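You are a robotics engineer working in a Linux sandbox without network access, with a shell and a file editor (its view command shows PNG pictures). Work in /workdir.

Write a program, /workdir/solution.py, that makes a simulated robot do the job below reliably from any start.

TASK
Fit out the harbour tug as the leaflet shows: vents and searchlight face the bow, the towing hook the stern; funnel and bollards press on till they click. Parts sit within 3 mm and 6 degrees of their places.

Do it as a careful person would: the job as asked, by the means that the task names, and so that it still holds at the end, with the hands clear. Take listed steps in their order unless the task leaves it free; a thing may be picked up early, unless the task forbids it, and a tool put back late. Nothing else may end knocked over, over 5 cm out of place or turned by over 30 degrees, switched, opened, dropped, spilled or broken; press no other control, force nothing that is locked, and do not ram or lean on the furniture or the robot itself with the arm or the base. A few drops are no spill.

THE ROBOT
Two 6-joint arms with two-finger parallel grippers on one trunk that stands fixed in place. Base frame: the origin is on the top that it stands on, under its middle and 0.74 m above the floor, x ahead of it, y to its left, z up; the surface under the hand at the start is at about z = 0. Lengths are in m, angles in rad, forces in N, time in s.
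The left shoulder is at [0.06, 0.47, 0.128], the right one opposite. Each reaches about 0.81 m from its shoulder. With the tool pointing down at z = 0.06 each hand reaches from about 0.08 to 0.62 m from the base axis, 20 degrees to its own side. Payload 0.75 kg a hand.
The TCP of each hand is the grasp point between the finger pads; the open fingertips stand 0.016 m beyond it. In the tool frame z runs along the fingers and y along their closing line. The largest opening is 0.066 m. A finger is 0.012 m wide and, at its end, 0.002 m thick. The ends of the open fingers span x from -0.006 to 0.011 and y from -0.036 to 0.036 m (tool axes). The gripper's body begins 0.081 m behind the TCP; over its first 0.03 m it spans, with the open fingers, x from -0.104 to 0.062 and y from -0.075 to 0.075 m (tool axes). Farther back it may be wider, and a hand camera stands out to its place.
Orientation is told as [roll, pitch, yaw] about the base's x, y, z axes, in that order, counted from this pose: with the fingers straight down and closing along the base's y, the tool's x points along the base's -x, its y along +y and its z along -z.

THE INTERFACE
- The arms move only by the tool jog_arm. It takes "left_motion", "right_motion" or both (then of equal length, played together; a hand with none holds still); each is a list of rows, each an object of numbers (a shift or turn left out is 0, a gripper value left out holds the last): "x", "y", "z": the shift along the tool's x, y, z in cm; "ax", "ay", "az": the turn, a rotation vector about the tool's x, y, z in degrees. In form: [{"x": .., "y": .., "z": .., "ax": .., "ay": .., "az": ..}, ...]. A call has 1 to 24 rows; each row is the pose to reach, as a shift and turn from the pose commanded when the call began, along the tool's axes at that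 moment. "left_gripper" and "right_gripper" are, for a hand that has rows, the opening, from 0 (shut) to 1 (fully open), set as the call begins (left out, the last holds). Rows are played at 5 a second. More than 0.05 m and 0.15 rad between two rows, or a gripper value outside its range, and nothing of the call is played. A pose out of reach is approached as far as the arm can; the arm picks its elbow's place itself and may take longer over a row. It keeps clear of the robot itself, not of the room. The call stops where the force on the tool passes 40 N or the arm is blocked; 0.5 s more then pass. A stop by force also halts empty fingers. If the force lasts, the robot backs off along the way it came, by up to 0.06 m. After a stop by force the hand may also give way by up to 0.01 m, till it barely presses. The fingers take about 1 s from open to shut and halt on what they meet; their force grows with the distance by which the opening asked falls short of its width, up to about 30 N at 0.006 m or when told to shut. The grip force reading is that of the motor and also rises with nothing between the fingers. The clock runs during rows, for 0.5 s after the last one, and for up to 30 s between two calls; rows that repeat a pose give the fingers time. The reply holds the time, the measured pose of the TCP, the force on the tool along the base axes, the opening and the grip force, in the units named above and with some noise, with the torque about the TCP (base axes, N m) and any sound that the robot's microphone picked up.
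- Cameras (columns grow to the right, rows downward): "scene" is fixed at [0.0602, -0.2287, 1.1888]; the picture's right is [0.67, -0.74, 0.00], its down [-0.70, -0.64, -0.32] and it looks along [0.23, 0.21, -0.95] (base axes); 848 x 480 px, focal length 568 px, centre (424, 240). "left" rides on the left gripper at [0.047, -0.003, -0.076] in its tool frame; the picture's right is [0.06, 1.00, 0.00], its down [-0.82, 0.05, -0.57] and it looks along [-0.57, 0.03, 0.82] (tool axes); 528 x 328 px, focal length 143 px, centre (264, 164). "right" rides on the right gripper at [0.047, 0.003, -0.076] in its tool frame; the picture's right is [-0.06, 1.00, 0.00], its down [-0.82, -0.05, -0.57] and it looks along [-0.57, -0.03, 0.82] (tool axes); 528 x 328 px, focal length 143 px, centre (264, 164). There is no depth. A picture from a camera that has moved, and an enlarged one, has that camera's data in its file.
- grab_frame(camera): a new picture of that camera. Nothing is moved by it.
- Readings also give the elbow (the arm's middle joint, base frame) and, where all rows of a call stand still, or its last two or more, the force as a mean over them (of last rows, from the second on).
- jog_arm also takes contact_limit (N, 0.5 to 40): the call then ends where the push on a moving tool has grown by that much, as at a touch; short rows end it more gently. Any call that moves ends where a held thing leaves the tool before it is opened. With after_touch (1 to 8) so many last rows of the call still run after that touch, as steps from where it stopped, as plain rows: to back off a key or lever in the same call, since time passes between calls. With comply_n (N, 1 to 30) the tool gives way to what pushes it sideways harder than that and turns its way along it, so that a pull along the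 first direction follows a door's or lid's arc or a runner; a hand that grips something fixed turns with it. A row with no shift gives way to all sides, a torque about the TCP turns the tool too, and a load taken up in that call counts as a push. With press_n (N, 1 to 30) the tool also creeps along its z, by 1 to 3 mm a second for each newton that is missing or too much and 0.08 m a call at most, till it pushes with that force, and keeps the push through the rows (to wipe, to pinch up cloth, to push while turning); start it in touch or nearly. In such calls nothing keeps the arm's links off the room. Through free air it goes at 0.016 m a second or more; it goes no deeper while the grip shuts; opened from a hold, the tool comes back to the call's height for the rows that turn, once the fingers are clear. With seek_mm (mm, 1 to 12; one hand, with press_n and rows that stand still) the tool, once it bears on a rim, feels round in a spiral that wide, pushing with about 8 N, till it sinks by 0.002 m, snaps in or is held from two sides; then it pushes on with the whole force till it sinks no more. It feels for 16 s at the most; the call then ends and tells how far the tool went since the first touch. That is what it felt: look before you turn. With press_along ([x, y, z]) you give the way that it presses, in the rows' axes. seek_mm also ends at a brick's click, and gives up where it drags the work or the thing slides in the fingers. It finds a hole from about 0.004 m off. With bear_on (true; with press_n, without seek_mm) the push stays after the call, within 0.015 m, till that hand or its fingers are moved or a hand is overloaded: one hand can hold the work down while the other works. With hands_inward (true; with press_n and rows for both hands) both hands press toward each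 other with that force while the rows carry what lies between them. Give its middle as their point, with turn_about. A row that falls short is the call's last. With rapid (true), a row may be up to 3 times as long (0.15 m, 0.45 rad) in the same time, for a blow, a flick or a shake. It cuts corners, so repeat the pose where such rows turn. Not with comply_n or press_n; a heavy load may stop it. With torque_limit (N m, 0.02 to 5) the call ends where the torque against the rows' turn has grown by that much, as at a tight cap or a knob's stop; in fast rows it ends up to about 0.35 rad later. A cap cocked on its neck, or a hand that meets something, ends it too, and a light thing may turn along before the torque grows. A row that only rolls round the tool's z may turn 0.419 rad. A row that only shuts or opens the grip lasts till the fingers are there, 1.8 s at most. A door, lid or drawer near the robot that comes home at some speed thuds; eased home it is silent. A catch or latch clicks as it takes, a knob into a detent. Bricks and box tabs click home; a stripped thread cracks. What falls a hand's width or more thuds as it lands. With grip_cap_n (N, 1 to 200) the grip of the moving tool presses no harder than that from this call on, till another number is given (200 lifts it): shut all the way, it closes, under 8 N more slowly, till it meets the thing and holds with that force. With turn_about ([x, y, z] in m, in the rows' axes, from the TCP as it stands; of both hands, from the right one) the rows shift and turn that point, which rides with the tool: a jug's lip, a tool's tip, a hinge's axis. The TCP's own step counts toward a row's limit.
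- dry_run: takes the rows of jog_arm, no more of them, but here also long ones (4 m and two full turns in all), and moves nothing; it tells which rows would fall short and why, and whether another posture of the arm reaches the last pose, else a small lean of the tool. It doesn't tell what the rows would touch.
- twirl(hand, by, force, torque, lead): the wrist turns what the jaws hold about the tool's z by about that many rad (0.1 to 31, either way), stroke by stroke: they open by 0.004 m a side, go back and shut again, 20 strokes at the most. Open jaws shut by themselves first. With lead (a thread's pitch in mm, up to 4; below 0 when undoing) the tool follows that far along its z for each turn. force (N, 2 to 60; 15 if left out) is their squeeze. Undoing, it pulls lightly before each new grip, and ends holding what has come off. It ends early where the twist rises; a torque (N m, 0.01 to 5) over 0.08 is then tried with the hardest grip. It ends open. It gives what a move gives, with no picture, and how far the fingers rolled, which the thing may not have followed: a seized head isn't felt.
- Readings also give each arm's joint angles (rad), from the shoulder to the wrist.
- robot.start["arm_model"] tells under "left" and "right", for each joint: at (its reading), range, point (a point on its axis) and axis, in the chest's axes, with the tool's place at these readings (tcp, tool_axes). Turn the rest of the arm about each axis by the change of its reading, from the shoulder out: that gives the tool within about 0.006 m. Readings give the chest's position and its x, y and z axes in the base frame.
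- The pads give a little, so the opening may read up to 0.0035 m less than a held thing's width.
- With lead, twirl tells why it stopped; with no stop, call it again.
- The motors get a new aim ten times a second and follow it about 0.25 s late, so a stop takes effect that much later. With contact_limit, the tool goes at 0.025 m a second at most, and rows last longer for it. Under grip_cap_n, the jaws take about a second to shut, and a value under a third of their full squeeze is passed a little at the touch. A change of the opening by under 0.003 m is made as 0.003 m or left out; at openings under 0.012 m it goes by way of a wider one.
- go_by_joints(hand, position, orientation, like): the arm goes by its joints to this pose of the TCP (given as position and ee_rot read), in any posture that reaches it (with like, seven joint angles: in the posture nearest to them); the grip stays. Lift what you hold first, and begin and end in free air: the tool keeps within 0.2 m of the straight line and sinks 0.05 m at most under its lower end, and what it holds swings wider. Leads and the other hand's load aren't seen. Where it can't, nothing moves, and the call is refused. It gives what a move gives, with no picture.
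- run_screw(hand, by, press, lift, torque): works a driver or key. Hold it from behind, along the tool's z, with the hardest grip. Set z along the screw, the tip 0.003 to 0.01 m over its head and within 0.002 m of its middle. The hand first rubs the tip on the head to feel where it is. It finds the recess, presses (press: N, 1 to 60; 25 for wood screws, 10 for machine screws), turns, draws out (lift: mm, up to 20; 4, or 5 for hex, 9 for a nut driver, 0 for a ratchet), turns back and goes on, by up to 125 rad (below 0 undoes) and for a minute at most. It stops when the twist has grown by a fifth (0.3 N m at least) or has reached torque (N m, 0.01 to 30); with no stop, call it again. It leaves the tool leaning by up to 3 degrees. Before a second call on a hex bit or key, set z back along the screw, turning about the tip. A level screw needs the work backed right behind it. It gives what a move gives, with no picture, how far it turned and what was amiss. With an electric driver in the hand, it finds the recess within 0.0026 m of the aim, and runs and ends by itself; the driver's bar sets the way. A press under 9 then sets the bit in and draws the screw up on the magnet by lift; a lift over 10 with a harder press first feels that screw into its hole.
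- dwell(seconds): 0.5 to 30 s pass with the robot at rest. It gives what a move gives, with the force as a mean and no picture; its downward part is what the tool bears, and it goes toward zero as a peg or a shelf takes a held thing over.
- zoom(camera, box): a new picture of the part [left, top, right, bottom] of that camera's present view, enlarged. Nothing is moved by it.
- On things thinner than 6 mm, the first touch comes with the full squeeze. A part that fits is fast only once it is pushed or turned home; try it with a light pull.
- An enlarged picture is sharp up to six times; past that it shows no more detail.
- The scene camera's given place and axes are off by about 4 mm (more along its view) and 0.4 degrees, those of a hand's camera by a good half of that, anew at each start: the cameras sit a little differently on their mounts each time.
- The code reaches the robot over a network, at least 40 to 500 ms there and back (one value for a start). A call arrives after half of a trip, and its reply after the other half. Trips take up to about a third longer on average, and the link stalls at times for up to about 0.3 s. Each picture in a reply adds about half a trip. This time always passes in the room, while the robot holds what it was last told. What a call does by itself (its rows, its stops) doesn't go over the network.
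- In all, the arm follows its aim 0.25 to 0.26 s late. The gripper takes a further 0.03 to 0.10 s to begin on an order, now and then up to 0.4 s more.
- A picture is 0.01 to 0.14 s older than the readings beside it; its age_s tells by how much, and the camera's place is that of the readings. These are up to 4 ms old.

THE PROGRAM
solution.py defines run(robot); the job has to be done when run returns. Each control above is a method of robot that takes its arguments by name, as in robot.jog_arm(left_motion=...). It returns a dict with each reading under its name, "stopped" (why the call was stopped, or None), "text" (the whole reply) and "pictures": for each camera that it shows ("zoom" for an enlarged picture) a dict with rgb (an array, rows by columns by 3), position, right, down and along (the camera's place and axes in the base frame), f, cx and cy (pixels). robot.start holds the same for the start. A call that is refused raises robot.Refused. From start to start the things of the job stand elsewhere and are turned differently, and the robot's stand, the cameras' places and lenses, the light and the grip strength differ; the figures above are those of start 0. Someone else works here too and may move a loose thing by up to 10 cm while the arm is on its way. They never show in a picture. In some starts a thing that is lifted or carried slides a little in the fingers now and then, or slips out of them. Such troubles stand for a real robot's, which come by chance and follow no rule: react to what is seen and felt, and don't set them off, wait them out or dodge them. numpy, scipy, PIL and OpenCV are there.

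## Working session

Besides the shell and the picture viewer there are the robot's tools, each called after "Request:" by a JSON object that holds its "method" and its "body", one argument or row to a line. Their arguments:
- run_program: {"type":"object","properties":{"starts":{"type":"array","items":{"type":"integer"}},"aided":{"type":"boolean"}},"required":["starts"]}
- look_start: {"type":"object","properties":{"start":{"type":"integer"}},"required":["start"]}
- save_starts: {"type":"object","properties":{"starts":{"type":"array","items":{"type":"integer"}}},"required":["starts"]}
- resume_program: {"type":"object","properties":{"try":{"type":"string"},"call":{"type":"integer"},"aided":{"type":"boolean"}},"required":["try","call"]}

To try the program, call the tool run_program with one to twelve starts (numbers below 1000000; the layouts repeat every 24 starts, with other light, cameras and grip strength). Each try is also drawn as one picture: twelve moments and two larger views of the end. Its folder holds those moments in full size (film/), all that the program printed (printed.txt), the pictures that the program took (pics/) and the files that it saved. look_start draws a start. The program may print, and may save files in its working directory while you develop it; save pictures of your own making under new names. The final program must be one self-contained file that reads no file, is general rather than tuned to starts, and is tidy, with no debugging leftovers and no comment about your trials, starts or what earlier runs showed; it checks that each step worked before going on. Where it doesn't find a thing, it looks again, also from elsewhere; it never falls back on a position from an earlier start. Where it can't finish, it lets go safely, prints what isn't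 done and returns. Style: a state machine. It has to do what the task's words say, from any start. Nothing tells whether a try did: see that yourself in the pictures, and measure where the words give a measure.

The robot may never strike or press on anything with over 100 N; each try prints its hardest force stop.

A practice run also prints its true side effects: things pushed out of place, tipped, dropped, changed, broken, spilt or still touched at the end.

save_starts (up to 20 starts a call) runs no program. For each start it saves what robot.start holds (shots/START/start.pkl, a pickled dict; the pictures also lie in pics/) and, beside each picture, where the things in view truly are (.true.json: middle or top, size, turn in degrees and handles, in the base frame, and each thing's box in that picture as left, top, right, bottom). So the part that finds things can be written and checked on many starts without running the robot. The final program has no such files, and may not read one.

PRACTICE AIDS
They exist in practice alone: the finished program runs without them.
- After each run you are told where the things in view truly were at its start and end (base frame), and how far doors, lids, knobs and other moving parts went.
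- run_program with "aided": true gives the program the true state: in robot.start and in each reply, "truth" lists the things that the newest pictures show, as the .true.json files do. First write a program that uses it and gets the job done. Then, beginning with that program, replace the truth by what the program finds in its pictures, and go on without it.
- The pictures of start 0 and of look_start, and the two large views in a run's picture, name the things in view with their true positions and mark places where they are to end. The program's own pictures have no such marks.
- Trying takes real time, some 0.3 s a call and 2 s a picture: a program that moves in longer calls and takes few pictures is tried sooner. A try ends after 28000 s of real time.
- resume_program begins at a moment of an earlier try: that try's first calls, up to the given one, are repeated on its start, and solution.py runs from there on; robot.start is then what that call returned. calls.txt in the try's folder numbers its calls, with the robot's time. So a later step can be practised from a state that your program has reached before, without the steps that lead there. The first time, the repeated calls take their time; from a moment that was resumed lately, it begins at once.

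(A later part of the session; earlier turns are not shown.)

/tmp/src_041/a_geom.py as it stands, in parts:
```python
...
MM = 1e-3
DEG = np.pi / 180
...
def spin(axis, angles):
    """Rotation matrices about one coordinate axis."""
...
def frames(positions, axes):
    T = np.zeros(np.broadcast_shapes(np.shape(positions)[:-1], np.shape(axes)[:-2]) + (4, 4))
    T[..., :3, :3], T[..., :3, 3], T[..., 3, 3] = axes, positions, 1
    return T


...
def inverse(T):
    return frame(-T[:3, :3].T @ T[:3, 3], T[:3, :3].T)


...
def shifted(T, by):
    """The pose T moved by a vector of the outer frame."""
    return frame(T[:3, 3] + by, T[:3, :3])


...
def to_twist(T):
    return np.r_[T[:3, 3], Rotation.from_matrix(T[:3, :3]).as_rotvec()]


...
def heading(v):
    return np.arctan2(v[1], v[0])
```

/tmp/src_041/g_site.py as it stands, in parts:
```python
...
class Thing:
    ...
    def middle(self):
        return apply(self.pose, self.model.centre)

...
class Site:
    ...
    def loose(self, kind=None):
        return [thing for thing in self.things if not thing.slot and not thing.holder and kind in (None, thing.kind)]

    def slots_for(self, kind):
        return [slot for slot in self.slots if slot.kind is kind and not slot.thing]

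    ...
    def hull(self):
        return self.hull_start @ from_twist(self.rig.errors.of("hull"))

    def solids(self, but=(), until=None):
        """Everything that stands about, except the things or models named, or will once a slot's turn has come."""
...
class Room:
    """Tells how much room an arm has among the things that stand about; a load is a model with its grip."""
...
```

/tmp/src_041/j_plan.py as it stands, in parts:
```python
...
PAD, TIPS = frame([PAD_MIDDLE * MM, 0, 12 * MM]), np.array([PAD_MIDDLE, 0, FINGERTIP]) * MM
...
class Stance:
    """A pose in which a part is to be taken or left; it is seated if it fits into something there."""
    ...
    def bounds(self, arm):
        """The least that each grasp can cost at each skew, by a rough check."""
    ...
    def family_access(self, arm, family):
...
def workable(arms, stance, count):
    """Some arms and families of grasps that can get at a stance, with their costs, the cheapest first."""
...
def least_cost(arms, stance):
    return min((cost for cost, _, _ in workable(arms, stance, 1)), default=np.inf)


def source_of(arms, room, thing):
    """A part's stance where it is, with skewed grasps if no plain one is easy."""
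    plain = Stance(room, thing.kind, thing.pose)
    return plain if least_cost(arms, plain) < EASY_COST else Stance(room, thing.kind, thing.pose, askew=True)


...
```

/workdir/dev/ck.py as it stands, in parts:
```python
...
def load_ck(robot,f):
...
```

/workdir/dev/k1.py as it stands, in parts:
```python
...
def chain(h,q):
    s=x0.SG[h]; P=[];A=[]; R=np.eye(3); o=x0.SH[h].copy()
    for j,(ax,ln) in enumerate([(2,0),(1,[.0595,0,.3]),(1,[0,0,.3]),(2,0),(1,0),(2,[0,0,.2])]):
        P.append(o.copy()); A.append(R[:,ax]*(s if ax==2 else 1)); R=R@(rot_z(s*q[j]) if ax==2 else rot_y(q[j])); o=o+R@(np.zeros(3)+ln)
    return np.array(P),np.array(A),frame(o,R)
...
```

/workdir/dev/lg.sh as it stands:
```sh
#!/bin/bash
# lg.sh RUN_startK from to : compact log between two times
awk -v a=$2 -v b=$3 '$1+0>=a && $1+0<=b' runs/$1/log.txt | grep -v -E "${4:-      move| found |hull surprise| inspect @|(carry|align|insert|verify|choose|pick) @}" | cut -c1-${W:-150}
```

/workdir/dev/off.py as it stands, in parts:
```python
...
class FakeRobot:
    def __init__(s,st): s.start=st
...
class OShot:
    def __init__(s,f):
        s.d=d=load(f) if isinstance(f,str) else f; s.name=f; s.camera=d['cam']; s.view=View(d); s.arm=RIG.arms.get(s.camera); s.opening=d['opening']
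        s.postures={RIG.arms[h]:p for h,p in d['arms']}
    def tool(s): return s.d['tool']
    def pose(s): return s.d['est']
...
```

```bash
cd /workdir && cat src/l_job.py
```

```text
# ---------------------------------------------------------------- the job


class Job:
    """The state machine: each state does one step, checks it, and gives the next state."""

    MOST_TRIES, MOST_PRESSES, MOST_SEARCHES, MOST_TROUBLES = 16, 5, 4, 40
    BUILT_OVER = (2, 3, 7, 8)

    def __init__(self, robot):
        self.rig = Rig(robot, self.hear)
        self.site = Site(self.rig)
        self.arms = list(self.rig.arms.values())
        self.slot = self.move = self.thing = self.arm = self.seat = self.hunch = None
        self.most_fitted = self.tries = self.misses = self.searches = self.troubles = self.repeats = self.pecks = 0
        self.upset = self.quitting = False
        self.stations, self.fits, self.last_seen = [], [], None

    def hear(self, snapped):
        """Notes that the clicking part nearest to a hand has snapped home, or has popped off again."""
        def distance(slot):
            return min(gap(arm.pose(), self.site.place_of(slot))[0] for arm in self.arms)
        if self.site.hull_start is not None:
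            slot = min((slot for slot in self.site.slots if slot.kind.clicks), key=distance)
            slot.clicked, slot.reviewed = snapped, False

    def wake(self):
        for arm in self.arms:
            arm.take_up()
        for arm in self.arms:
            park(self.site, arm)
        return self.find_hull

    def find_hull(self):
        """Looks for the hull from above, or else with the hands' cameras."""
        site = self.site
        if site.find_hull(self.rig.shoot("scene")):
            return self.measure
        for arm in self.arms:
            travel(site, arm, arm.chain.solve(tool_at([0.33, arm.chain.base[1, 3] / 4, 0.3], 0))[0])
            if site.find_hull(self.rig.shoot(arm.side)):
                return self.measure
        return self.give_up

    def measure(self):
        """Finds the leaflet's stand, and how the arms' readings are off."""
        site = self.site
        for arm in self.arms:
            park(site, arm)
        shot = self.rig.shoot("scene")
        site.find_leaflet(shot)
        site.learn_from_hull(self.rig.shoot("scene", apply(site.hull(), HULL.box), 0.03))
        for arm in self.arms:
            calibrate(site, arm)
            park(site, arm)
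        site.find_leaflet(shot)
        self.last_seen = site.hull()[:3, 3]
        return self.survey

    def survey(self):
        """Looks over the whole table from above."""
        site = self.site
        for arm in self.arms:
            park(site, arm)
        site.unseen = table_points(site)
        scan(site, "scene", self.upset)
        return self.inspect

    def inspect(self):
        """Takes a hand's camera to one part that is unsure, or to one place that has been hidden."""
        site = self.site
        unsure = [thing for thing in site.loose() if thing.wants_a_look()]
        if unsure:
            thing = min(unsure, key=lambda thing: min(np.linalg.norm(thing.middle() - arm.pose()[:3, 3]) for arm in self.arms))
            arm = look_at(site, thing.skin(), 0.19 + 0.05 * bool(site.missing()), [thing], thing.eyes)
            thing.eyes.append(self.rig.eye(arm.side if arm else "scene")[:3, 3])
        elif site.missing() and len(site.unseen):
            near = np.linalg.norm(site.unseen[:, None] - site.unseen, axis=2) < 0.07
            best = np.argmax(near.sum(1) / (0.3 + np.linalg.norm(site.unseen - self.last_seen, axis=1)) ** 4)
            arm = look_at(site, site.unseen[near[best]], 0.25)
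            site.unseen = site.unseen[np.linalg.norm(site.unseen - site.unseen[best], axis=1) > 0.03]
        else:
            return self.search_deck if site.missing() and self.stations else self.choose
        if arm:
            scan(site, arm.side, self.upset)
        return self.inspect

    def look_about(self):
        """Looks for a part near the hand, when it isn't where it was thought to be."""
        site, thing = self.site, self.thing
        if thing in site.things:
            site.things.remove(thing)
        self.last_seen, self.upset = thing.middle(), self.upset or thing.kind.slender
        deck_first = self.last_seen[2] > 0.07 and self.misses % 3 < 2
        self.stations = deck_stations(site, self.last_seen, 0.16) if deck_first else []
        if deck_first:
            take_stock_aboard(site, self.rig.shoot(self.arm.side, thing.corners(), 0.04))
        scan(site, self.arm.side, self.upset)
        return self.search_deck

    def search_deck(self):
        """Looks for missing parts on one stretch of the deck."""
        site = self.site
        if not site.missing():
            return self.inspect
        if not self.stations:
            return self.survey
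        points = self.stations.pop(0)
        arm = look_at(site, points, 0.2, [slot.thing for slot in site.fitted()], slant=0.25 * self.searches)
        if arm:
            site.learn_from_hull(self.rig.zoom(arm.side, *CLEAR_OF_FINGERS))
            take_stock_aboard(site, self.rig.shoot(arm.side, points, 0.02))
        return self.search_deck

    def choose(self):
        """Turns to the next slot, once the parts that it would cover have had a second look."""
        site, self.thing, self.move = self.site, None, None
        slot = next((slot for slot in site.slots if not slot.thing), None)
        due = [done for done in site.fitted() if not done.reviewed
               and (not slot or done.step < slot.step and (done.step in self.BUILT_OVER or done.wants_click()))]
        if self.quitting or not slot and not due:
            return self.finish
        self.slot = due[0] if due else slot
        if due:
            return self.review
        if any(thing.wants_a_look() for thing in site.loose()):
            return self.inspect
        if site.missing() and self.searches < (self.MOST_SEARCHES if slot.kind in site.missing() else 1):
            self.searches, self.upset = self.searches + 1, True
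            self.stations = deck_stations(site, self.last_seen, 1.0) if slot.kind in site.missing() else []
            return self.survey
        self.tries = 1 if len(site.fitted()) > self.most_fitted else self.tries + 1
        self.most_fitted = max(self.most_fitted, len(site.fitted()))
        return self.plan_move if site.loose(slot.kind) and self.tries <= self.MOST_TRIES else self.give_up

    def plan_move(self):
        """Plans the next move: one that keeps a later part within reach, or else one for the slot."""
        site, kind, move = self.site, self.slot.kind, None
        for thing in site.loose() if self.slot.step > 2 else ():
            if not move and not thing.vetted and thing.kind is not kind:
                move = forestall(site, thing)
                thing.vetted = not move or self.tries > 5
        if not move:
            self.misses += 1
            move, cost, self.slot = plan(site, kind)
            for thing in site.loose(kind) if cost > 3 * EASY_COST else ():
                other = make_room(site, thing) or (None if move else fetch(site, thing))
                if other:
                    move = other
                    break
            if not move or self.misses % 4 == 0:
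                things = [move.thing] if move else site.loose(kind)
                move = next(filter(None, (shove_aside(site, thing) for thing in things if not thing.aboard())), move)
        if not move:
            for thing in site.loose(kind):
                thing.sure, thing.eyes = thing.aboard(), []
            return self.inspect
        self.move, self.thing, self.arm, self.repeats, self.hunch = move, move.thing, move.arm, 0, None
        return self.shove if isinstance(move, Shove) else self.approach

    def shove(self):
        """Slides a part that the fingers can't get round to a freer place."""
        site, thing, arm, take = self.site, self.thing, self.arm, self.move.take
        go_above(site, take, take.empty, take.opening)
        before = thing.middle()
        if look_again(site, self.rig.shoot(arm.side, thing.corners(), 0.03), thing):
            if np.linalg.norm(thing.middle() - before) > 5 * MM:
                return self.choose
            self.upset = True
            for tool in [shifted(take.tool, 0.01 * unit(take.empty)), take.tool] + self.move.tools:
                go(arm, tool, 0.008)
        return self.look_about

    def approach(self):
        """Takes the hand near the part, and has a last look at how that lies."""
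        site, thing, move, planned = self.site, self.thing, self.move, self.move.take
        go_above(site, planned, planned.empty, planned.opening)
        held, room = inverse(thing.pose) @ planned.tool, Room(site.solids([thing]))
        tight = room.for_hand(planned.tool[None], planned.opening)[0]
        if not look_again(site, self.rig.shoot(self.arm.side, thing.corners(), 0.03), thing):
            return self.look_about
        tool, room = thing.pose @ held, Room(site.solids([thing]))
        take = Stance(room, thing.kind, thing.pose).best_access(self.arm, tool[None], [planned.grip], move.width)
        self.repeats += 1
        if not take or take.cost > planned.cost + EASY_COST or self.repeats > 3:
            shift, turn = gap(tool, planned.tool)
            if shift > 4 * MM or turn > 5 * DEG or room.for_hand(planned.tool[None], planned.opening)[0] < tight - 3 * MM:
                return self.choose
            planned.tool = shifted(planned.tool, apply(tool, PAD[:3, 3]) - apply(planned.tool, PAD[:3, 3]))
            return self.pick
        shift, turn = gap(shifted(take.tool, take.empty), shifted(planned.tool, planned.empty))
        move.take = take
        return self.approach if shift > 0.012 or turn > 0.15 else self.pick

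    def pick(self):
        thing, arm, take = self.thing, self.arm, self.move.take
        go(arm, shifted(take.tool, take.empty))
        if thing.aboard():
            self.site.doubt_fitted()
        if not grasp(take, thing, self.move.width):
            self.upset = True
            arm.shunned.append(take.tool)
            arm.set_fingers(take.opening)
            go(arm, shifted(take.tool, take.empty))
            return self.look_about
        thing.holder, arm.load, self.repeats = arm, thing, 0
        for shift in take.loaded:
            go(arm, shifted(take.tool, shift))
        return self.carry

    def carry(self):
        """Takes the part to just over its target, or over the open table if it sits badly in the fingers."""
        move, arm = self.move, self.arm
        self.repeats += 1
        leave = self.repeats < 5 and move.target.access_with(arm, self.thing.grip, move.width)
        if not leave or leave.cost > move.worst_leave:
            move.target, leave = place_for_load(self.site, arm, move.width) or way_back(self.site, move)
            move.worst_leave = leave.cost + 2 * EASY_COST
        move.leave = leave
        go_above(self.site, leave, leave.loaded[-1])
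        return self.align

    def align(self):
        """Looks at how the part sits in the fingers, and at where it is to go."""
        site, move, arm, thing = self.site, self.move, self.arm, self.thing
        if is_empty(arm, move.width):
            raise Trouble("the part is gone from the fingers")
        if not study_grip(site, arm) and move.target.seated and self.tries < 3:
            return self.put_aside
        shift, turn = gap(move.leave.grip, thing.grip)
        if (shift > 4 * MM or turn > 6 * DEG) and self.repeats < 6:
            return self.carry
        self.seat = move.leave.tool @ move.leave.grip
        if move.target.seated:
            self.seat = study_ground(site, arm, self.slot) @ inverse(move.target.pose) @ self.seat
            self.hunch, self.pecks = (self.hunch, self.pecks) if self.hunch else (Hunch(), 0)
            return self.insert if not self.slot.bearer or self.slot.bearer.reviewed else self.put_aside
        take_stock(site, self.rig.shoot(arm.side, apply(self.seat, thing.model.box), 0.04))
        room, leave = Room(site.solids()), move.leave
        if min(room.for_load(self.seat[None], thing.model), room.for_hand(leave.tool[None], leave.opening)) < LEAST_ROOM:
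            return self.put_aside if self.repeats < 8 else self.set_down
        return self.set_down

    def put_aside(self):
        """Gives up on the target, so that the part is carried to the open table."""
        self.repeats = max(self.repeats, 5)
        return self.carry

    def set_down(self):
        thing, arm = self.thing, self.arm
        tool = self.seat @ inverse(thing.grip)
        go(arm, shifted(tool, 0.008 * UP))
        bear_down(arm, shifted(tool, -MM * UP), 1.0, 0.006)
        thing.pose, thing.cov = self.seat, level_doubt(self.seat, 3, 0.5, 0.4, 4)
        thing.moves, thing.vetted, thing.holder = thing.moves + 1, True, None
        self.let_go(0.0)
        return self.choose

    def insert(self):
        """Makes one try at the seat; after a miss the grip is looked at anew."""
        site, thing, arm, slot = self.site, self.thing, self.arm, self.slot
        self.pecks += 1
        if try_seat(site, arm, slot, self.seat, self.hunch, 5.0 if thing.kind.clicks else 5.0 + min(2 * self.tries, 8)):
            if slot.bearer and not thing.kind.clicks:
                self.seat = site.home_of(slot)
                take_up_play(arm, self.seat)
            site.fit_into(slot, thing)
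            self.fits = []
            self.let_go(1.5)
            return self.verify
        study_grip(site, arm)
        shift, turn = gap(self.move.leave.grip, thing.grip)
        if self.pecks % 6 and shift < 4 * MM and turn < 6 * DEG:
            return self.insert
        go(arm, shifted(arm.pose(), 0.02 * UP))
        arm.take_up()
        if self.pecks >= 12 + 2 * min(self.tries, 4):
            arm.shunned.append(self.move.leave.tool)
            return self.put_aside
        return self.carry

    def let_go(self, force):
        """Centres the part, opens the fingers while it bears on its seat with a force, and draws the hand away."""
        arm, leave = self.arm, self.move.leave
        nudge = np.clip(1.5 * (self.seat - arm.pose() @ self.thing.grip)[:3, 3], -MM, MM) * [1, 1, 0]
        arm.load, self.misses = None, 0
        arm.slide(shifted(arm.pose(), nudge), push=-force * UP)
        here = arm.pose()
        arm.set_fingers(leave.opening)
        if gap(here, arm.pose())[0] > 1.5 * MM:
            ease_to(arm, here, (1.0, 1.0, 1.0), 2)
        go(arm, shifted(here, leave.empty))

    def review(self):
        """Goes for a second look at a fitted part, from a side that shows its height."""
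        site, thing = self.site, self.slot.thing
        self.thing, self.slot.reviewed, thing.eyes, self.fits = thing, True, [], []
        if not seen_aslant(site, self.arm, thing):
            self.arm = look_at(site, thing.skin(), 0.18, [thing], slant=0.7) or self.arm
        return self.verify

    def verify(self):
        """Looks whether the part sits in its place, and again from elsewhere if it doesn't seem to."""
        site, thing, slot = self.site, self.thing, self.slot
        if self.fits:
            self.arm = look_at(site, thing.skin(), 0.17, [thing], thing.eyes, 0.6) or self.arm
        self.seat = study_ground(site, self.arm, slot)
        shot = self.rig.shoot(self.arm.side, apply(self.seat, thing.model.box), 0.014)
        self.fits.append(study_seated(site, shot, thing, self.seat))
        thing.eyes.append(shot.pose()[:3, 3])
        if sum(1 if fit.seated else -int(borne_out(fit)) for fit in self.fits) < 1:
            if len(self.fits) == 1 and self.move and not borne_out(self.fits[0]):
                return self.feel
            return self.verify if len(self.fits) < 3 + any(fit.seated for fit in self.fits) else self.mend
        play = np.clip((inverse(self.seat) @ self.fits[-1].pose)[:3, 3], -MM, MM) * [0.6, 0.6, 0]
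        thing.pose, self.searches = site.place_of(slot) @ frame(play), 0
        return self.press if slot.wants_click() and slot.presses < self.MOST_PRESSES else self.choose

    def feel(self):
        """Shuts the fingers that have just let go of a part, in case it has stayed on one of them."""
        thing, arm = self.thing, self.arm
        arm.set_fingers(0.0)
        if is_empty(arm, self.move.width):
            arm.set_fingers(self.move.leave.opening)
            return self.verify
        self.slot.clear()
        thing.slot, thing.holder, arm.load, self.repeats = None, arm, thing, 0
        return self.carry

    def mend(self):
        """Decides what is to be done about a part that isn't in its place."""
        thing, slot, fit = self.thing, self.slot, max(self.fits, key=lambda fit: fit.support)
        if borne_out(fit) and on_its_stud(thing.kind, self.seat, fit.pose) and slot.presses < 2 and thing.votes.argmax() == 0:
            return self.press
        slot.clear()
        self.site.doubt_fitted()
        thing.slot, self.upset = None, True
        if not borne_out(fit):
            return self.look_about
        thing.pose = fit.pose
        thing.face_as_seen()
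        thing.cov = level_doubt(thing.pose, 1, 1, 2, 2)
        return self.choose

    def press(self):
        """Presses a part home with the shut fingertips."""
        site, thing, slot = self.site, self.thing, self.slot
        slot.presses, thing.eyes, self.fits, self.move = slot.presses + 1, [], [], None
        access = way_to_press(site, thing)
        if access:
            self.arm = arm = access.arm
            go_above(site, access, access.empty, 0.0)
            top = apply(study_ground(site, arm, slot), thing.kind.crown)
            tool = shifted(access.tool, top - apply(thing.pose, thing.kind.crown))
            touch_top(arm, slot, tool)
            press_home(arm, slot, min(28 + slot.presses, 30) if thing.kind.clicks else 20)
            go(arm, shifted(tool, 0.01 * UP))
            go(arm, shifted(tool, access.empty))
            arm.set_fingers(FULL_OPENING / 2)
            if slot.wants_click():
                arm.shunned.append(access.tool)
        return self.verify

    def recover(self):
        """Gets the arms going again after a step went wrong."""
        site, arm, thing = self.site, self.arm, self.thing
        self.troubles += 1
        self.quitting |= self.troubles > self.MOST_TROUBLES
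        if self.troubles > self.MOST_TROUBLES + 6:
            return self.report
        if arm and arm.load:
            self.rig.call("dwell", seconds=1.0)
            if is_empty(arm, self.move.width):
                thing.pose, thing.holder, arm.load = arm.pose() @ thing.grip, None, None
                return self.find_dropped
        for one in self.arms:
            if one.adrift:
                back_off(site, one)
        if arm and arm.load:
            arm.shunned.append(self.move.leave.tool)
            return self.put_aside if self.quitting else self.carry
        if self.quitting:
            return self.finish
        if self.last_seen is None:
            return self.find_hull if site.hull_start is None else self.measure
        if thing and thing.slot:
            return self.verify
        if self.move:
            self.move.arm.shunned.append(self.move.take.tool)
        return self.inspect

    def find_dropped(self):
        """Frees the hand from which a part has slipped; over its seat, the part may have fallen into place."""
        thing, arm, slot = self.thing, self.arm, self.slot
        self.upset = True
        self.site.things.remove(thing)
        for one in self.arms:
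            back_off(self.site, one)
        arm.set_fingers(FULL_OPENING)
        if not self.move.target.seated or np.linalg.norm((thing.pose - self.move.target.pose)[:2, 3]) > 0.01:
            return self.look_about
        self.site.things.append(thing)
        self.site.fit_into(slot, thing)
        self.fits, self.move = [], None
        return self.verify

    def give_up(self):
        self.quitting = True
        return self.finish

    def finish(self):
        for arm in self.arms:
            park(self.site, arm)
        return self.report

    def report(self):
        undone = [slot.kind.name for slot in self.site.slots if not slot.thing]
        unheard = [slot.kind.name for slot in self.site.fitted() if slot.wants_click()]
        if undone:
            print("Not fitted: " + ", ".join(undone))
        if unheard:
            print("In place, but not heard to click: " + ", ".join(unheard))
        if not undone and not unheard:
            print("The tug is fitted out.")


def run(robot):
    job = Job(robot)
    state = job.wake
    while state:
        try:
            state = state()
        except (Trouble, ValueError, IndexError, cv2.error):
            state = job.recover
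```

```bash
cd /workdir && ls runs/047_start2053/ck | head -80; cat dev/off.py; W=200 dev/lg.sh 047_start2053 215 270 | head -70
```

```text
0026_survey.pkl
0141_choose.pkl
0151_align.pkl
0162_verify.pkl
0164_choose.pkl
0173_align.pkl
0184_verify.pkl
0186_choose.pkl
0196_align.pkl
0205_verify.pkl
0207_choose.pkl
0216_align.pkl
0227_verify.pkl
0229_choose.pkl
0230_verify.pkl
0232_choose.pkl
0233_verify.pkl
0235_choose.pkl
0235_verify.pkl
0237_choose.pkl
0237_verify.pkl
0239_choose.pkl
0248_look_about.pkl
0252_search_deck.pkl
0258_choose.pkl
0270_align.pkl
0284_align.pkl
0291_choose.pkl
0301_align.pkl
0312_verify.pkl
0314_choose.pkl
0324_align.pkl
0336_verify.pkl
0338_choose.pkl
0340_verify.pkl
0342_choose.pkl
0344_verify.pkl
0346_choose.pkl
0359_align.pkl
0366_choose.pkl
0377_align.pkl
0387_verify.pkl
0399_recover.pkl
0402_verify.pkl
0414_recover.pkl
0417_verify.pkl
0438_verify.pkl
0453_verify.pkl
0466_verify.pkl
0468_choose.pkl
0480_align.pkl
0487_choose.pkl
0498_align.pkl
0511_verify.pkl
0522_verify.pkl
0524_choose.pkl
0535_align.pkl
0537_align.pkl
0546_choose.pkl
0556_align.pkl
0571_verify.pkl
0583_verify.pkl
0585_choose.pkl
0594_align.pkl
0601_choose.pkl
0612_align.pkl
0625_verify.pkl
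0640_verify.pkl
0642_choose.pkl
0652_align.pkl
0663_verify.pkl
0665_choose.pkl
0677_align.pkl
0679_align.pkl
0691_verify.pkl
0693_choose.pkl
0703_align.pkl
0710_choose.pkl
0721_align.pkl
0733_verify.pkl
# offline stand-ins for Site / Shot from saved pictures
from refit import *
import time
SLOTS=kit_slots(); KINDS=list(dict.fromkeys(s.kind for s in SLOTS)); KIND={k.name:k for k in KINDS}
KIND['tug searchlight']=KIND['searchlight']; KIND['deck bollard']=KIND['bollard']
class FakeRobot:
    def __init__(s,st): s.start=st
RIG=Rig(FakeRobot(load("/workdir/shots/0/start.pkl")),print)
class OShot:
    def __init__(s,f):
        s.d=d=load(f) if isinstance(f,str) else f; s.name=f; s.camera=d['cam']; s.view=View(d); s.arm=RIG.arms.get(s.camera); s.opening=d['opening']
        s.postures={RIG.arms[h]:p for h,p in d['arms']}
    def tool(s): return s.d['tool']
    def pose(s): return s.d['est']
    def wobble(s,T): return Shot.wobble(s,T)
    def doubt(s,T): A=adjoint(inverse(T)); return A@s.d['doubt0']@A.T+Shot.wobble(s,T)
def osite(d):
    site=Site(RIG); site.hull_start=d['hull']; site.leaflet=d['leaflet']; return site
G={}; exec(open('/workdir/dev/ck.py').read())
Job.g=Job.hear
def ck(run,n=None):
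    fs=sorted(glob.glob(f'/workdir/runs/{run}*/ck/[0-9]*.pkl')); f=fs[-1] if n is None else [f for f in fs if int(os.path.basename(f)[:4])==n][-1]
    return load_ck(None,f)[0]
 215.7    grasp True radio receiver w 20.9 of 22.0
 220.8    #135 grip sup0.80 n229 tint0.72 sh1.00 s97 [ 0.4 -0.1 -1.3 -0.1 -0.4 -0. ] w 20.9
 220.8    ground [-0.3 -0.3  0.  -0.1  0.   0. ]
 225.2    bear 2.5 left -2.4 at [-0.2 -0.8 -1.2 -0.   0.1 -0. ]
 226.4    bear 7.0 left -0.2 at [-0.2 -0.5 -0.2 -0.1  0.2 -0. ]
 226.4    #137 grip sup0.79 n198 tint0.79 sh1.00 s88 [ 0.4  0.3 -0.7 -0.9 -0.5  0.1] w 20.9
 226.4    TRY radio receiver True 1 [ 0.3 -0.2  0.6 -0.6 -0.6 -0.1] rise 0.8 lean 0
 230.3    ground [ 0.2  0.  -0.2 -0.1 -0.  -0. ]
 230.3    #139 seated True radio receiver sup0.89 n264 tint0.84 sh1.00 s144 [-0.2  0.2 -0.1 -0.1  0.2  0.2] v [-319.]
 230.3 review @229
 232.7    ground [-0.1 -0.1  0.2  0.   0.  -0. ]
 232.7    #141 seated True drive motor sup0.67 n445 tint0.53 sh1.00 s135 [ 0.3 -0.4  0.5  0.  -0.1 -0.1] v [-553.]
 232.7 review @232
 234.2    ground [ 0.2  0.4  0.5  0.1  0.  -0. ]
 234.2    #143 seated True ballast weight sup0.80 n226 tint0.37 sh1.00 s52 [-0.8 -0.1 -0.2  0.4  1.7  0. ] v [-219.]
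 234.2 review @235
 234.2    ground [ 0.3  0.4  0.3  0.1  0.  -0. ]
 234.2    #145 seated True battery pack sup0.79 n196 tint0.21 sh1.00 s53 [-0.4 -0.  -0.2  0.2 -0.4 -1. ] v [-351.]
 234.2 review @237
 234.2    ground [ 0.2  0.3  0.2  0.1  0.  -0. ]
 234.2    #147 seated True radio receiver sup0.66 n273 tint0.44 sh1.00 s64 [-0.3 -0.4 -0.8 -0.6  0.2  1.1] v [-386.]
 234.2 plan_move @239
 234.2 shove @239
 234.2 EVENT shove bollard
```

```bash
cd /workdir && cat src/h_moves.py | head -200; grep -n "bollard" -i src/*.py
```

```text
# ---------------------------------------------------------------- getting about and looking

SIGHT = unit([-0.2, 0.0, 1.0])
CLEAR_OF_FINGERS = (np.array([264, 93]), 0.57)


def tool_at(position, yaw, pitch=0.0):
    return frame(position, rot_z(yaw) @ rot_y(pitch) @ DOWNWARD)


def parked(arm):
    return arm.chain.solve(tool_at([0.25, np.sign(arm.chain.base[1, 3]) * 0.5, 0.35], 0))[0]


def effort(start, ends):
    """Roughly the seconds that the way from one posture to others takes."""
    return (np.abs(ends - start) * [2.5, 2.5, 2.0, 1.4, 1.4, 1.4]).max(-1)


def route(site, arm, posture, opening=None):
    room, load = Room(site.solids()), arm.load and (arm.load.model, arm.load.grip)
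    for wanted in (0.02, 0.012, 0.006, 0.003):
        path = Router(room, arm, (arm.joints(), posture), max(opening or 0, arm.opening()), load, wanted).route()
        if path is not None:
            return path
    return None


def travel(site, arm, posture, opening=None):
    """Takes an arm through free air to a posture, with the other arm out of its way."""
    for other in site.rig.arms.values():
        if other is not arm and not np.array_equal(posture, parked(arm)):
            park(site, other)
    path = route(site, arm, posture, opening)
    if path is None:
        raise Trouble("there is no free way")
    stopped = arm.follow(path, opening=opening)
    if stopped:
        raise Trouble(stopped)


def park(site, arm):
    if np.abs(arm.joints() - parked(arm)).max() > 0.2:
        travel(site, arm, parked(arm))
    if arm.aim_guessed:
        arm.take_up()


def viewpoints(site, arm, eye, target, spins=np.arange(12) * np.pi / 6):
    """The postures that hold the camera at the eye with the target in view, the nearest first."""
    def basis(sight):
        across = unit(np.cross(sight, [1, 0.01, 0]))
        return np.c_[np.cross(across, sight), across, sight]
    axes = basis(unit(target - eye)) @ spin(2, spins) @ basis(SIGHT).T
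    postures, slack = arm.chain.solve(frames(eye - axes @ arm.lens()[:3, 3], axes))
    postures = postures[slack > 0.02]
    if len(postures):
        postures = postures[Room(site.solids()).along(arm, postures, FULL_OPENING, None, 0.02) > 0.015]
    return postures[np.argsort(effort(arm.joints(), postures))]


def calibrate(site, arm):
    """Looks at the hull in several postures, aslant where it is far off; that shows how the arm's readings are off."""
    site.learn_from_fingers(site.rig.zoom(arm.side, np.array([264, 160]), 0.45))
    end = np.sign(apply(inverse(site.hull()), arm.chain.base[:3, 3])[0])
    for along, twist, pitch, distance in ((0.15, 0, 0, 0.22), (0.1, 2.2, 0.3, 0.19), (0.05, 0.6, -0.3, 0.21),
                                          (0.12, -1.8, 0.2, 0.18)):
        target = apply(site.hull(), [end * along, 0, DECK * MM])
        for lean in (0.0, 0.2, 0.4, 0.6, 0.8):
            slant = frame(target, rot_z(heading(target - arm.chain.base[:3, 3])) @ rot_y(-lean))
            back = frame(-arm.lens()[:3, 3] - distance / np.cos(lean) * SIGHT)
            posture, slack = arm.chain.solve(slant @ tool_at(0 * UP, end * twist, pitch) @ back)
            if slack > 0 and route(site, arm, posture) is not None:
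                travel(site, arm, posture)
                site.learn_from_hull(site.rig.zoom(arm.side, *CLEAR_OF_FINGERS))
                break
src/d_things.py:180:def bollard(diameter=15, flange=2, foot=3.5, shaft=11.9, neck=15.5, brim=20, height=22, cap=15, crown=9.6, bore=6.6):
src/d_with_kit.py:120:    bitt = Kind("bollard", bollard(), ROUND, shaft(12, [10], depth=3.0) + pinch(2, 22, [[0, 0, 11]], 1.0, 3.0),
```

```bash
cd /workdir && sed -n 1,135p src/d_with_kit.py; grep -n "class Room" -A75 src/*.py | cut -d- -f3- | head -120
```

```text
# ---------------------------------------------------------------- the parts' kinds and places

# Each colour as the logarithms of red and of blue over green and of its brightness, all against the table's grey.
COLOURS = {"black": (0.03, -0.02, -1.15), "blue": (-0.4, 0.47, -0.36), "brass": (0.3, -0.7, -0.55),
           "brown": (0.45, -0.3, -0.7), "cream": (0.02, -0.11, 0.36), "fir": (-0.39, -0.31, -0.88),
           "green": (-0.5, -0.56, -0.58), "lead": (0.0, 0.02, -0.4), "lens": (0.05, -0.16, 0.08),
           "maroon": (0.6, -0.1, -1.2), "ochre": (0.26, -0.51, -0.12), "pale": (0.01, -0.01, 0.16),
           "pine": (0.19, -0.35, -0.02), "red": (1.05, -0.08, -0.68), "rope": (0.1, -0.21, 0.02),
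           "rust": (0.7, -0.44, -0.7), "steel": (0.03, -0.03, -0.29), "white": (0.01, -0.03, 0.33),
           "wood": (0.32, -0.38, -0.22), "yellow": (0.14, -1.05, -0.04)}
ROUND = 24
FINGERTIP, PAD_MIDDLE = 16.3, 3.4
# The cost of a pinch that is good enough to fetch a part out of a corner, but not to fit it.
MAKESHIFT = 5.0
# The most that a grasp costs in which the hand's camera can't see a part's foot, and that camera's line of sight.
END_ON, LENS_TO_PADS = 3.0, unit([-0.44, 0.0, 0.9])


def pinch(axis, width, places, cost=0.0, depth=4.0):
    """Places where the fingers can close along an axis, reaching past each by depth."""
    return [(np.array(place, float), np.eye(3)[axis] if np.isscalar(axis) else axis, width, cost, depth) for place in places]


def faces(length, width, heights, cost=0.0, x=0.0):
    """Pinches on the four sides of a block, at their middles and towards their ends."""
    pinches = []
    for axis, across, along in ((1, width, length), (0, length, width)):
        steps = [0.0] if along < 30 else np.linspace(7 - along / 2, along / 2 - 7, 3 if along < 60 else 5)
        for step in steps if across < 60 else ():
            pinches += pinch(axis, across, [[x + step * axis, step * (1 - axis), z] for z in heights], cost + abs(step) / 20)
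    return pinches


def shaft(diameter, heights, cost=0.0, depth=4.0, x=0.0):
    """Pinches all round an upright cylinder."""
    return [one for a in np.arange(ROUND // 2) * 2 * np.pi / ROUND
            for one in pinch(rot_z(a)[:, 0], diameter, [[x, 0, z] for z in heights], cost, depth)]


class Kind:
    """One kind of part: turns counts its equal turns about z, and it sinks by entry (mm) into its seat.

    Its top hides its foot from a camera that looks along it to within end_on degrees."""

    def __init__(self, name, model, turns, pinches, entry=8.0, clicks=False, end_on=14):
        self.name, self.model, self.turns, self.entry, self.clicks = name, model, turns, entry * MM, clicks
        self.equals = frames(np.zeros(3), spin(2, np.arange(turns) * 2 * np.pi / turns))
        self.facings = frames(np.zeros(3), spin(2, np.arange(max(4 // turns, 1)) * np.pi / 2))
        grasps, widths, costs = [], [], []
        for place, axis, width, cost, depth in pinches:
            for side in (axis, -axis):
                ahead = -UP if abs(side[2]) < 0.5 else np.eye(3)[0]
                axes = np.c_[np.cross(side, ahead), side, ahead] @ spin(1, np.arange(48) * np.pi / 24)
                grasps.append(frames((place - axes @ [PAD_MIDDLE, 0, FINGERTIP - depth]) * MM, axes))
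                widths.append(np.full(48, width * MM))
                costs.append(np.full(48, cost))
        self.grasps, self.widths, self.costs = map(np.concatenate, (grasps, widths, costs))
        self.costs += min(end_on / 8, END_ON) * (np.abs(self.grasps[:, 2, :3] @ LENS_TO_PADS) > np.cos(end_on * DEG))
        self.slender = model.size[2] > 2.5 * model.size[:2].max()
        self.crown = model.points[np.linalg.norm(model.points[:, :2], axis=1) < 3.5 * MM, 2].max() * UP
        self.families = self.find_families()
        self.rests = self.find_rests()
        self.usual = [rest for rest in self.rests if abs(rest[2, 2] - (not clicks)) < 0.1][:1]

    def find_families(self):
        """Numbers the grasps so that those which differ by an equal turn have the same number."""
        keys = [(grasps[:, :3] * [1, 1, 1, 50]).reshape(-1, 12) for grasps in (self.grasps, self.equals[-1] @ self.grasps)]
        distance, after = cKDTree(keys[0]).query(keys[1])
        families = np.arange(len(self.grasps))
        after = np.where(distance < 1e-3, after, families)
        for _ in range(self.turns):
            families = np.minimum(families, families[after])
        return families

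    def find_rests(self):
        """The poses in which the part can lie on a level, with its middle over the origin, the steadiest first."""
        points = np.concatenate([s.corners + s.radius * np.sign(s.corners - s.corners.mean(0)) for s in self.model.solids])
        points = points - self.model.points.mean(0)
        ups = -ConvexHull(points).equations[:, :3]
        found = []
        for up in ups[np.unique(ups.round(3), axis=0, return_index=True)[1]]:
            R = Rotation.align_vectors([UP], [up])[0].as_matrix()
            laid = points @ R.T
            foot = cv2.convexHull(np.float32(laid[laid[:, 2] < laid[:, 2].min() + 0.05 * MM, :2] / MM))
            found.append((cv2.pointPolygonTest(foot, (0, 0), True) * MM / -laid[:, 2].min(), R))
        rests = []
        for steadiness, R in sorted(found, key=lambda entry: -entry[0]):
            if steadiness > 0.08 and all((self.equals[:, :3, :3] @ R[2] @ rest[2, :3]).max() < 0.95 for rest in rests):
                lowest = min((s.corners @ R[2]).min() - s.radius for s in self.model.solids)
                rests.append(frame([*-(R @ self.model.centre)[:2], -lowest], R))
        return rests


class Slot:
    """A part's place (mm) on the hull, or on the part in another slot, and the leaflet's step that fills it."""

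    def __init__(self, step, kind, place, bearer=None):
        self.step, self.kind, self.place, self.bearer = step, kind, frame(np.array(place) * MM), bearer
        self.clear()

    def clear(self):
        self.thing, self.clicked, self.reviewed, self.presses = None, False, False, 0

    def wants_click(self):
        return self.kind.clicks and not self.clicked


def kit_slots():
    """The leaflet's steps; every part's x is to point to the bow."""
    motor = Kind("drive motor", drive_motor(), 2, pinch(1, 21, [[x, 0, 17.4] for x in (0, -9, 9)], depth=3.5)
                 + pinch(0, 30, [[0, 0, 19]], 1.0), entry=4)
    ballast = Kind("ballast weight", ballast_weight(), 2, faces(34, 26, (12, 16)) + pinch(2, 22, [[0, 0, 11]], 1.0), entry=4)
    battery = Kind("battery pack", battery_pack(), 2, faces(35, 19, (13, 18)) + pinch(2, 25.5, [[0, 0, 13]], 1.0), entry=4)
    receiver = Kind("radio receiver", radio_receiver(), 2, faces(28, 22, (11, 15)) + pinch(2, 22, [[0, 0, 11]], 1.0), entry=4)
    casing = Kind("engine casing", engine_casing(), 1, faces(92, 58, (24, 29)) + shaft(14, [41], 4.0, 3.5, 20)
                  + pinch(2, 36, [[x, 0, 18] for x in (0, 38, -38)], 3.0), entry=14)
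    house = Kind("deckhouse", deckhouse(), 1, faces(92, 58, (26, 34)) + faces(24, 28, [46], 3.0, 16)
                 + pinch(2, 42, [[x, y, 21] for x in (-8, 38) for y in (-20, 20)], 3.0), entry=14)
    bitt = Kind("bollard", bollard(), ROUND, shaft(12, [10], depth=3.0) + pinch(2, 22, [[0, 0, 11]], 1.0, 3.0),
                clicks=True, end_on=0)
    winch = Kind("anchor winch", anchor_winch(), 2, pinch(1, 28, [[0, 0, 19.5]]) + faces(22, 32, [6.5], 0.8))
    boat = Kind("lifeboat", lifeboat(), 2, pinch(1, 25.3, [[0, 0, 20.5]], depth=7.0) + pinch(0, 36, [[0, 0, 5.5]], 2.0)
                + pinch(2, 26, [[0, 0, 13]], 3.0) + pinch(0, 56, [[0, 0, 22]], MAKESHIFT))
    post = Kind("towing post", towing_post(), 1, pinch(1, 14, [[0, 0, z] for z in (13, 20)]) + pinch(0, 14, [[0, 0, 8]], 1.0)
                + pinch(2, 28, [[0, 0, 14]], 3.0))
    vent = Kind("cowl vent", cowl_vent(), 1, faces(13, 13, [7.5]) + shaft(9.4, [19], 1.0))
    stack = Kind("funnel", funnel(), ROUND, shaft(32, [34, 46], depth=6.0), entry=10, clicks=True)
    bridge = Kind("wheelhouse", wheelhouse(), 2, faces(44, 46, (17, 25)) + faces(24, 28, [37.5], 4.0))
    roof = Kind("wheelhouse roof", wheelhouse_roof(), 2, faces(50, 54, [6]) + faces(6, 6, [16], 4.0)
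                + pinch(2, 11, [[x, y, 5.5] for x, y in ((18, 0), (-18, 0), (0, 20), (0, -20))], 3.0), entry=5)
    lamp = Kind("searchlight", searchlight(), 1, pinch(1, 15, [[0, 0, 19]]) + pinch(0, 15.5, [[0, 0, 19]], 0.3)
                + faces(12.2, 12.2, [7], 0.3), end_on=23)
    pole = Kind("mast", mast(), 2, shaft(6.8, [56]) + shaft(6.5, [70], 0.3) + faces(18, 18, [9]), end_on=23)
    bays = ((motor, -71.5), (ballast, -29.5), (battery, 29.5), (receiver, 71.5))
src/g_site.py:231:class Room:
    """Tells how much room an arm has among the things that stand about; a load is a model with its grip."""

    def __init__(self, solids):
        self.cover = Cover(solids, with_berths=True)

    def for_points(self, points, most=0.02, floor=True):
        distance = self.cover.distance(points, most)
        return np.minimum(distance, points[:, 2] + 1.2 * MM) if floor else distance

    def for_hand(self, tools, opening, most=0.012, floor=True):
        """The least room for the hand at each of the tool's poses."""
        points, shape = carried(tools, hand_at(opening)), (len(tools), len(HAND_ROOM))
        room = self.for_points(points, most + HAND_ROOM.max(), floor).reshape(shape) - HAND_ROOM
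        return np.minimum(room, off_the_feet(points).reshape(shape)).min(1, initial=most)

    def roughly_for_hand(self, tools, openings):
        """The same from a few points on the hand only, with an opening for each pose."""
        points = carried(tools, HAND_POINTS[HAND_MARKS]).reshape(len(tools), len(HAND_MARKS), 3)
        points += np.outer(openings / 2, HAND_SIDES[HAND_MARKS])[..., None] * tools[:, None, :3, 1]
        points, shape = points.reshape(-1, 3), points.shape[:2]
        room = self.for_points(points, 0.012).reshape(shape) - HAND_ROOM[HAND_MARKS]
        return np.minimum(room, off_the_feet(points).reshape(shape)).min(1)

    def for_load(self, poses, model, most=0.012, floor=True):
        return self.for_points(carried(poses, model.points[::3]), most, floor).reshape(len(poses), -1).min(1)

    def for_links(self, arm, path, most=0.012):
        """The least room that the forearm and the upper arm have, and that they leave the hand, at each posture."""
        places, _, tools = arm.chain.links(path)
        upper, fore = np.linspace(places[:, 1], places[:, 2], 11), np.linspace(places[:, 2], places[:, 3], 11)
        points = np.r_[upper[6:], fore]
        room = self.for_points(points.reshape(-1, 3), most + 0.04).reshape(len(points), -1).min(0) - 0.04
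        hand = carried(tools, HAND_CORNERS).reshape(len(path), -1, 1, 3)
        for link, radius in ((upper, 0.045), (fore[:-1], 0.028)):
            room = np.minimum(room, np.linalg.norm(hand - link.swapaxes(0, 1)[:, None], axis=-1).min((1, 2)) - radius)
        return room

    def along(self, arm, path, opening, load=None, most=0.012):
        """The least room for the arm and its load at each posture."""
        tools = arm.chain.pose(path)
        room = np.minimum(self.for_hand(tools, opening, most), self.for_links(arm, path, most))
        return np.minimum(room, self.for_load(tools @ load[1], load[0], most)) if load else room


class Router:
    """Finds ways for an arm that keep the wanted room, or gain it on leaving the postures at their ends."""

    def __init__(self, room, arm, ends, opening, load, wanted):
        self.room, self.arm, self.ends, self.hand, self.wanted = room, arm, np.array(ends), (opening, load, wanted), wanted
        self.rooms, self.places = room.along(arm, self.ends, *self.hand), arm.chain.pose(self.ends)[:, :3, 3]

    def leg(self, a, b):
        """Joint angles along the direct way between two postures, or None if it isn't free."""
        path = np.linspace(a, b, int(np.abs(b - a) @ [25, 25, 18, 9, 9, 5]) + 2)
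        away = np.linalg.norm(self.arm.chain.pose(path)[:, None, :3, 3] - self.places, axis=2)
        needed = np.minimum((self.rooms + 10 * self.wanted * away).min(1), self.wanted) - 2 * MM
        return path if a is b or (self.room.along(self.arm, path, *self.hand) > needed).all() else None

    def ways_up(self, q, height):
        for drawn_in in (0.0, None, 0.7):
            path = self.leg(q, self.arm.chain.raised(q, height, drawn_in))
            if path is not None:
                yield path

    def route(self):
        """Joint angles of a way that arches over what lies between the two ends, or None."""
        start, end = self.ends
        if np.linalg.norm(self.places[0, :2] - self.places[1, :2]) < 0.08 and self.leg(start, end) is not None:
            return self.leg(start, end)[1:]
        for height in (0.13, 0.17, 0.21, 0.25, 0.3, 0.36):
            for up, down in itertools.product(self.ways_up(start, height), self.ways_up(end, height)):
                across = self.leg(up[-1], down[-1])
                if across is not None:
                    return np.r_[up[1:], across[1:], down[-2::-1]]
        return None
```

```bash
cd /workdir/dev && cat > w1.py <<'E'
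from off import *
job=load_ck(None,'/workdir/runs/047_start2053/ck/0239_choose.pkl')[0]
site=job.site; arms=job.arms
print('hull',site.hull()[:3,3],heading(site.hull()[:3,0])/DEG)
for a in arms: print(a.side,a.chain.base[:3,3])
for t in site.loose():
    print(t.kind.name,(t.middle()/MM).round(), t.pose[:3,2].round(2))
for t in site.loose(KIND['bollard']) or [t for t in site.loose() if t.kind.name=='bollard']:
    t0=time.time()
    slot=site.slots_for(t.kind)[-1]
    gone=[o for o in site.loose() if site.slots_for(o.kind)[-1].step<slot.step]+[t]
    later=least_cost(arms,source_of(arms,Room(site.solids(gone,slot)),t))
    now=least_cost(arms,source_of(arms,Room(site.solids([t])),t))
    alone=least_cost(arms,source_of(arms,Room(site.solids(site.loose())),t))
    print((t.middle()/MM).round(),later,now,alone,time.time()-t0)
E
python3 w1.py; ls ../runs/047_start2053/film | head -20; ls ../runs/046_start2053
```

```text
00_0s.png
01_41s.png
02_75s.png
03_130s.png
04_184s.png
05_309s.png
06_436s.png
07_632s.png
08_739s.png
09_912s.png
10_1093s.png
11_1326s.png
calls.txt
film
film.png
pics
printed.txt
solution.pyTraceback (most recent call last):
  File "/workdir/dev/w1.py", line 1, in <module>
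    from off import *
  File "/workdir/dev/off.py", line 2, in <module>
    from refit import *
  File "/workdir/dev/refit.py", line 4, in <module>
    exec(open('dev/kinds0.py').read())
         ~~~~^^^^^^^^^^^^^^^^^
FileNotFoundError: [Errno 2] No such file or directory: 'dev/kinds0.py'
```

```bash
cd /workdir && python3 dev/w1.py
```

```text
hull [ 0.3744 -0.1408  0.    ] -90.21119103179879
left [0.0579 0.469  0.1272]
right [ 0.0625 -0.4682  0.1275]
deckhouse [ 432. -502.   27.] [-0.01 -0.    1.  ]
anchor winch [ 182. -386.   14.] [0. 0. 1.]
bollard [ 234. -155.    5.] [ 1.    0.06 -0.  ]
searchlight [ 194. -214.   13.] [-0.  0.  1.]
bollard [ 404. -355.    7.] [-0.9   0.44  0.  ]
wheelhouse [  51. -160.   18.] [-0.01 -0.01  1.  ]
bollard [202.   2.   7.] [ 0.97 -0.22 -0.  ]
funnel [291.   8.  14.] [-0.19 -0.98  0.01]
cowl vent [ 175. -145.   19.] [-0.01  0.    1.  ]
engine casing [128. 120.  21.] [-0.  0.  1.]
cowl vent [326. 266.  21.] [-0.  0.  1.]
lifeboat [484.  45.  14.] [-0. -0.  1.]
towing post [523.  95.  15.] [ 0. -0.  1.]
wheelhouse roof [ 527. -282.   10.] [-0. -0.  1.]
mast [ 538. -403.   65.] [-0.01 -0.    1.  ]
bollard [452. -30.   4.] [ 0.31  0.95 -0.01]
[ 234. -155.    5.] 1.1293869529474263 1.1293869529474263 1.1293869529474263 0.09632110595703125
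[ 404. -355.    7.] 3.576399480840923 3.576399480840923 2.034681374408618 2.2375338077545166
[202.   2.   7.] 0.11255936042541245 0.11255936042541245 0.11255936042541245 0.06518197059631348
[452. -30.   4.] inf inf inf 0.596214771270752
```

View /workdir/runs/046_start2053/film.png

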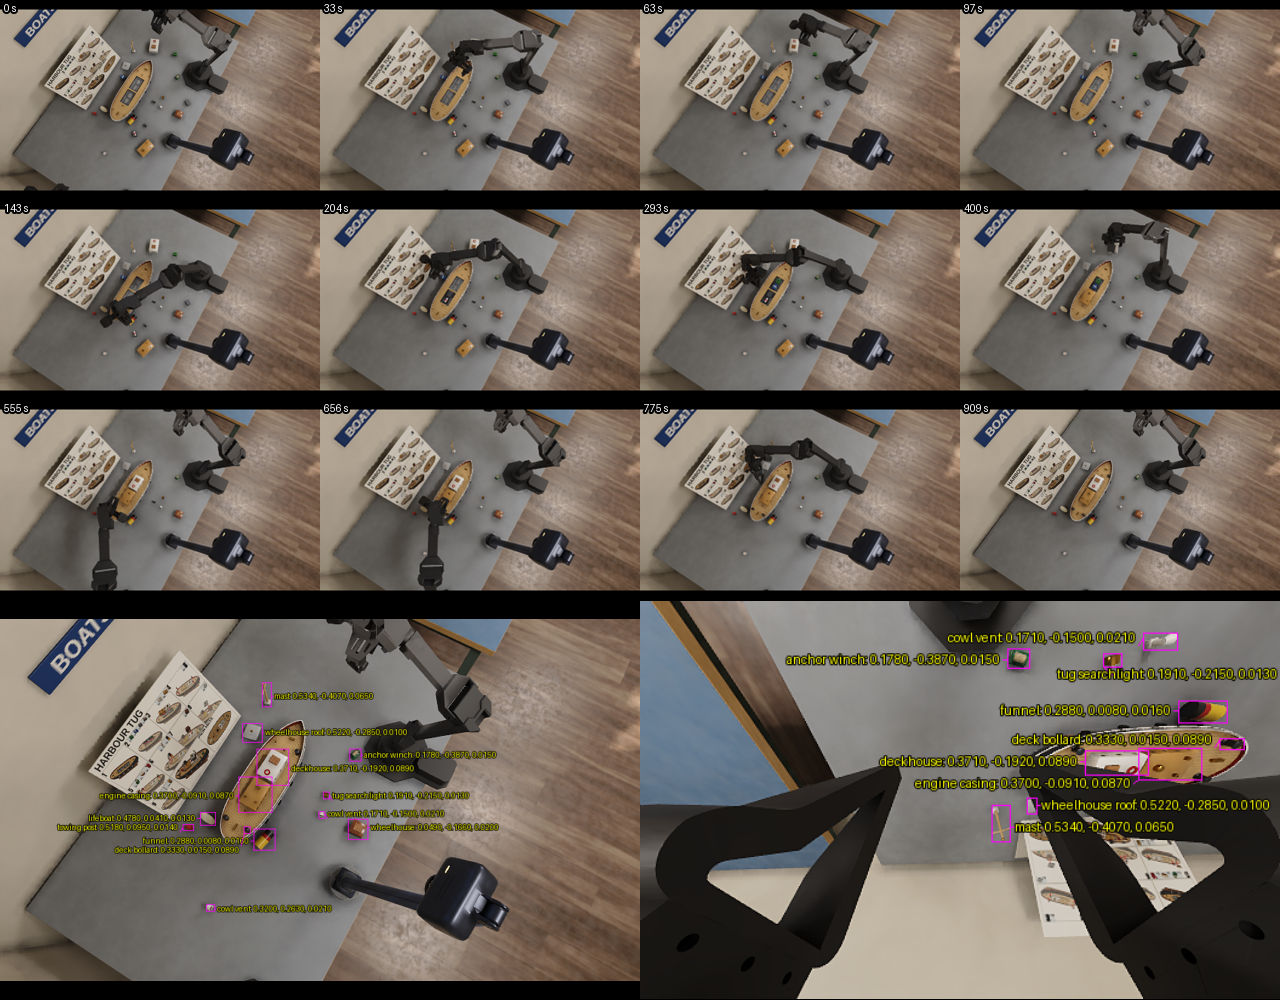

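```bash
cd /workdir && cat > dev/w2.py <<'E'
from off import *
import off, refit
job=load_ck(None,'/workdir/runs/047_start2053/ck/0239_choose.pkl')[0]
site=job.site; arms=job.arms
t=[t for t in site.loose() if t.kind.name=='bollard' and t.middle()[0]>0.44][0]
g=Stance.__init__.__globals__
def setsk(rolls,twists):
    A=np.array([(r,w) for r in rolls for w in twists])*DEG
    g['SKEW_ANGLES']=A
    g['SKEWS']=PAD @ frames(np.zeros(3), spin(0, A[:, 0]) @ spin(2, A[:, 1])) @ inverse(PAD)
    g['SKEW_COSTS']=np.abs(A) @ [9.0, 4.0] + np.maximum(np.abs(A) - 20 * DEG, 0) @ [12.0, 12.0]
def show(label,pose=None):
    pose=t.pose if pose is None else pose
    t0=time.time()
    st=Stance(Room(site.solids([t])),t.kind,pose,askew=True)
    w=workable(arms,st,2)
    out=[]
    for c,arm,f in w:
        a=st.family_access(arm,f)
        out.append((round(c,1),arm.side,round(np.arccos(-a.tool[2,2])/DEG),round(t.kind.widths[f]/MM),(to_twist(inverse(pose@inverse(a.grip))@a.tool)[3:]/DEG).round()))
    print(label,[ (a.side,int(np.isfinite(st.bounds(a)).sum())) for a in arms],out,round(time.time()-t0,1))
print(t.pose.round(4), (t.middle()/MM))
show('base')
for d in ([2,0,0],[4,0,0],[0,0,3],[0,3,0],[0,-3,0],[-3,0,0]):
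    show(str(d),shifted(t.pose,np.array(d)*MM))
setsk((0,8,-8,16,-16,24,-24),(0,14,-14,28,-28,42,-42)); show('tw42')
setsk((0,8,-8,16,-16,24,-24,32,-32),(0,14,-14,28,-28)); show('roll32')
setsk((0,8,-8,16,-16,24,-24,32,-32,40,-40),(0,14,-14,28,-28,42,-42)); show('both')
for d in ([-3,0,0],[-6,0,0],[-6,-20,0],[-6,-50,0],[-6,-90,0]):
    show(str(d),shifted(t.pose,np.array(d)*MM))
E
python3 dev/w2.py; ls runs | grep -E "start(13|37|61|85|1021|2005|2029|1045)$"
```

```text
[[ 0.8222 -0.4803  0.3055  0.4482]
 [-0.2681  0.1468  0.9521 -0.0401]
 [-0.5021 -0.8648 -0.0081  0.004 ]
 [ 0.      0.      0.      1.    ]] [451.5395 -29.659    3.9011]
base [('left', 0), ('right', 0)] [] 0.2
[2, 0, 0] [('left', 0), ('right', 0)] [] 0.2
[4, 0, 0] [('left', 0), ('right', 0)] [] 0.2
[0, 0, 3] [('left', 2), ('right', 1)] [] 0.2
[0, 3, 0] [('left', 0), ('right', 0)] [] 0.2
[0, -3, 0] [('left', 0), ('right', 0)] [] 0.2
[-3, 0, 0] [('left', 0), ('right', 0)] [] 0.2
tw42 [('left', 0), ('right', 0)] [] 0.3
roll32 [('left', 0), ('right', 0)] [] 0.2
both [('left', 0), ('right', 0)] [] 0.6
[-3, 0, 0] [('left', 0), ('right', 0)] [] 0.6
[-6, 0, 0] [('left', 0), ('right', 0)] [] 0.6
[-6, -20, 0] [('left', 0), ('right', 0)] [] 0.6
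[-6, -50, 0] [('left', 0), ('right', 0)] [] 0.7
[-6, -90, 0] [('left', 0), ('right', 0)] [] 0.8
026_start13
027_start37
029_start61
031_start1021
037_start2029
```

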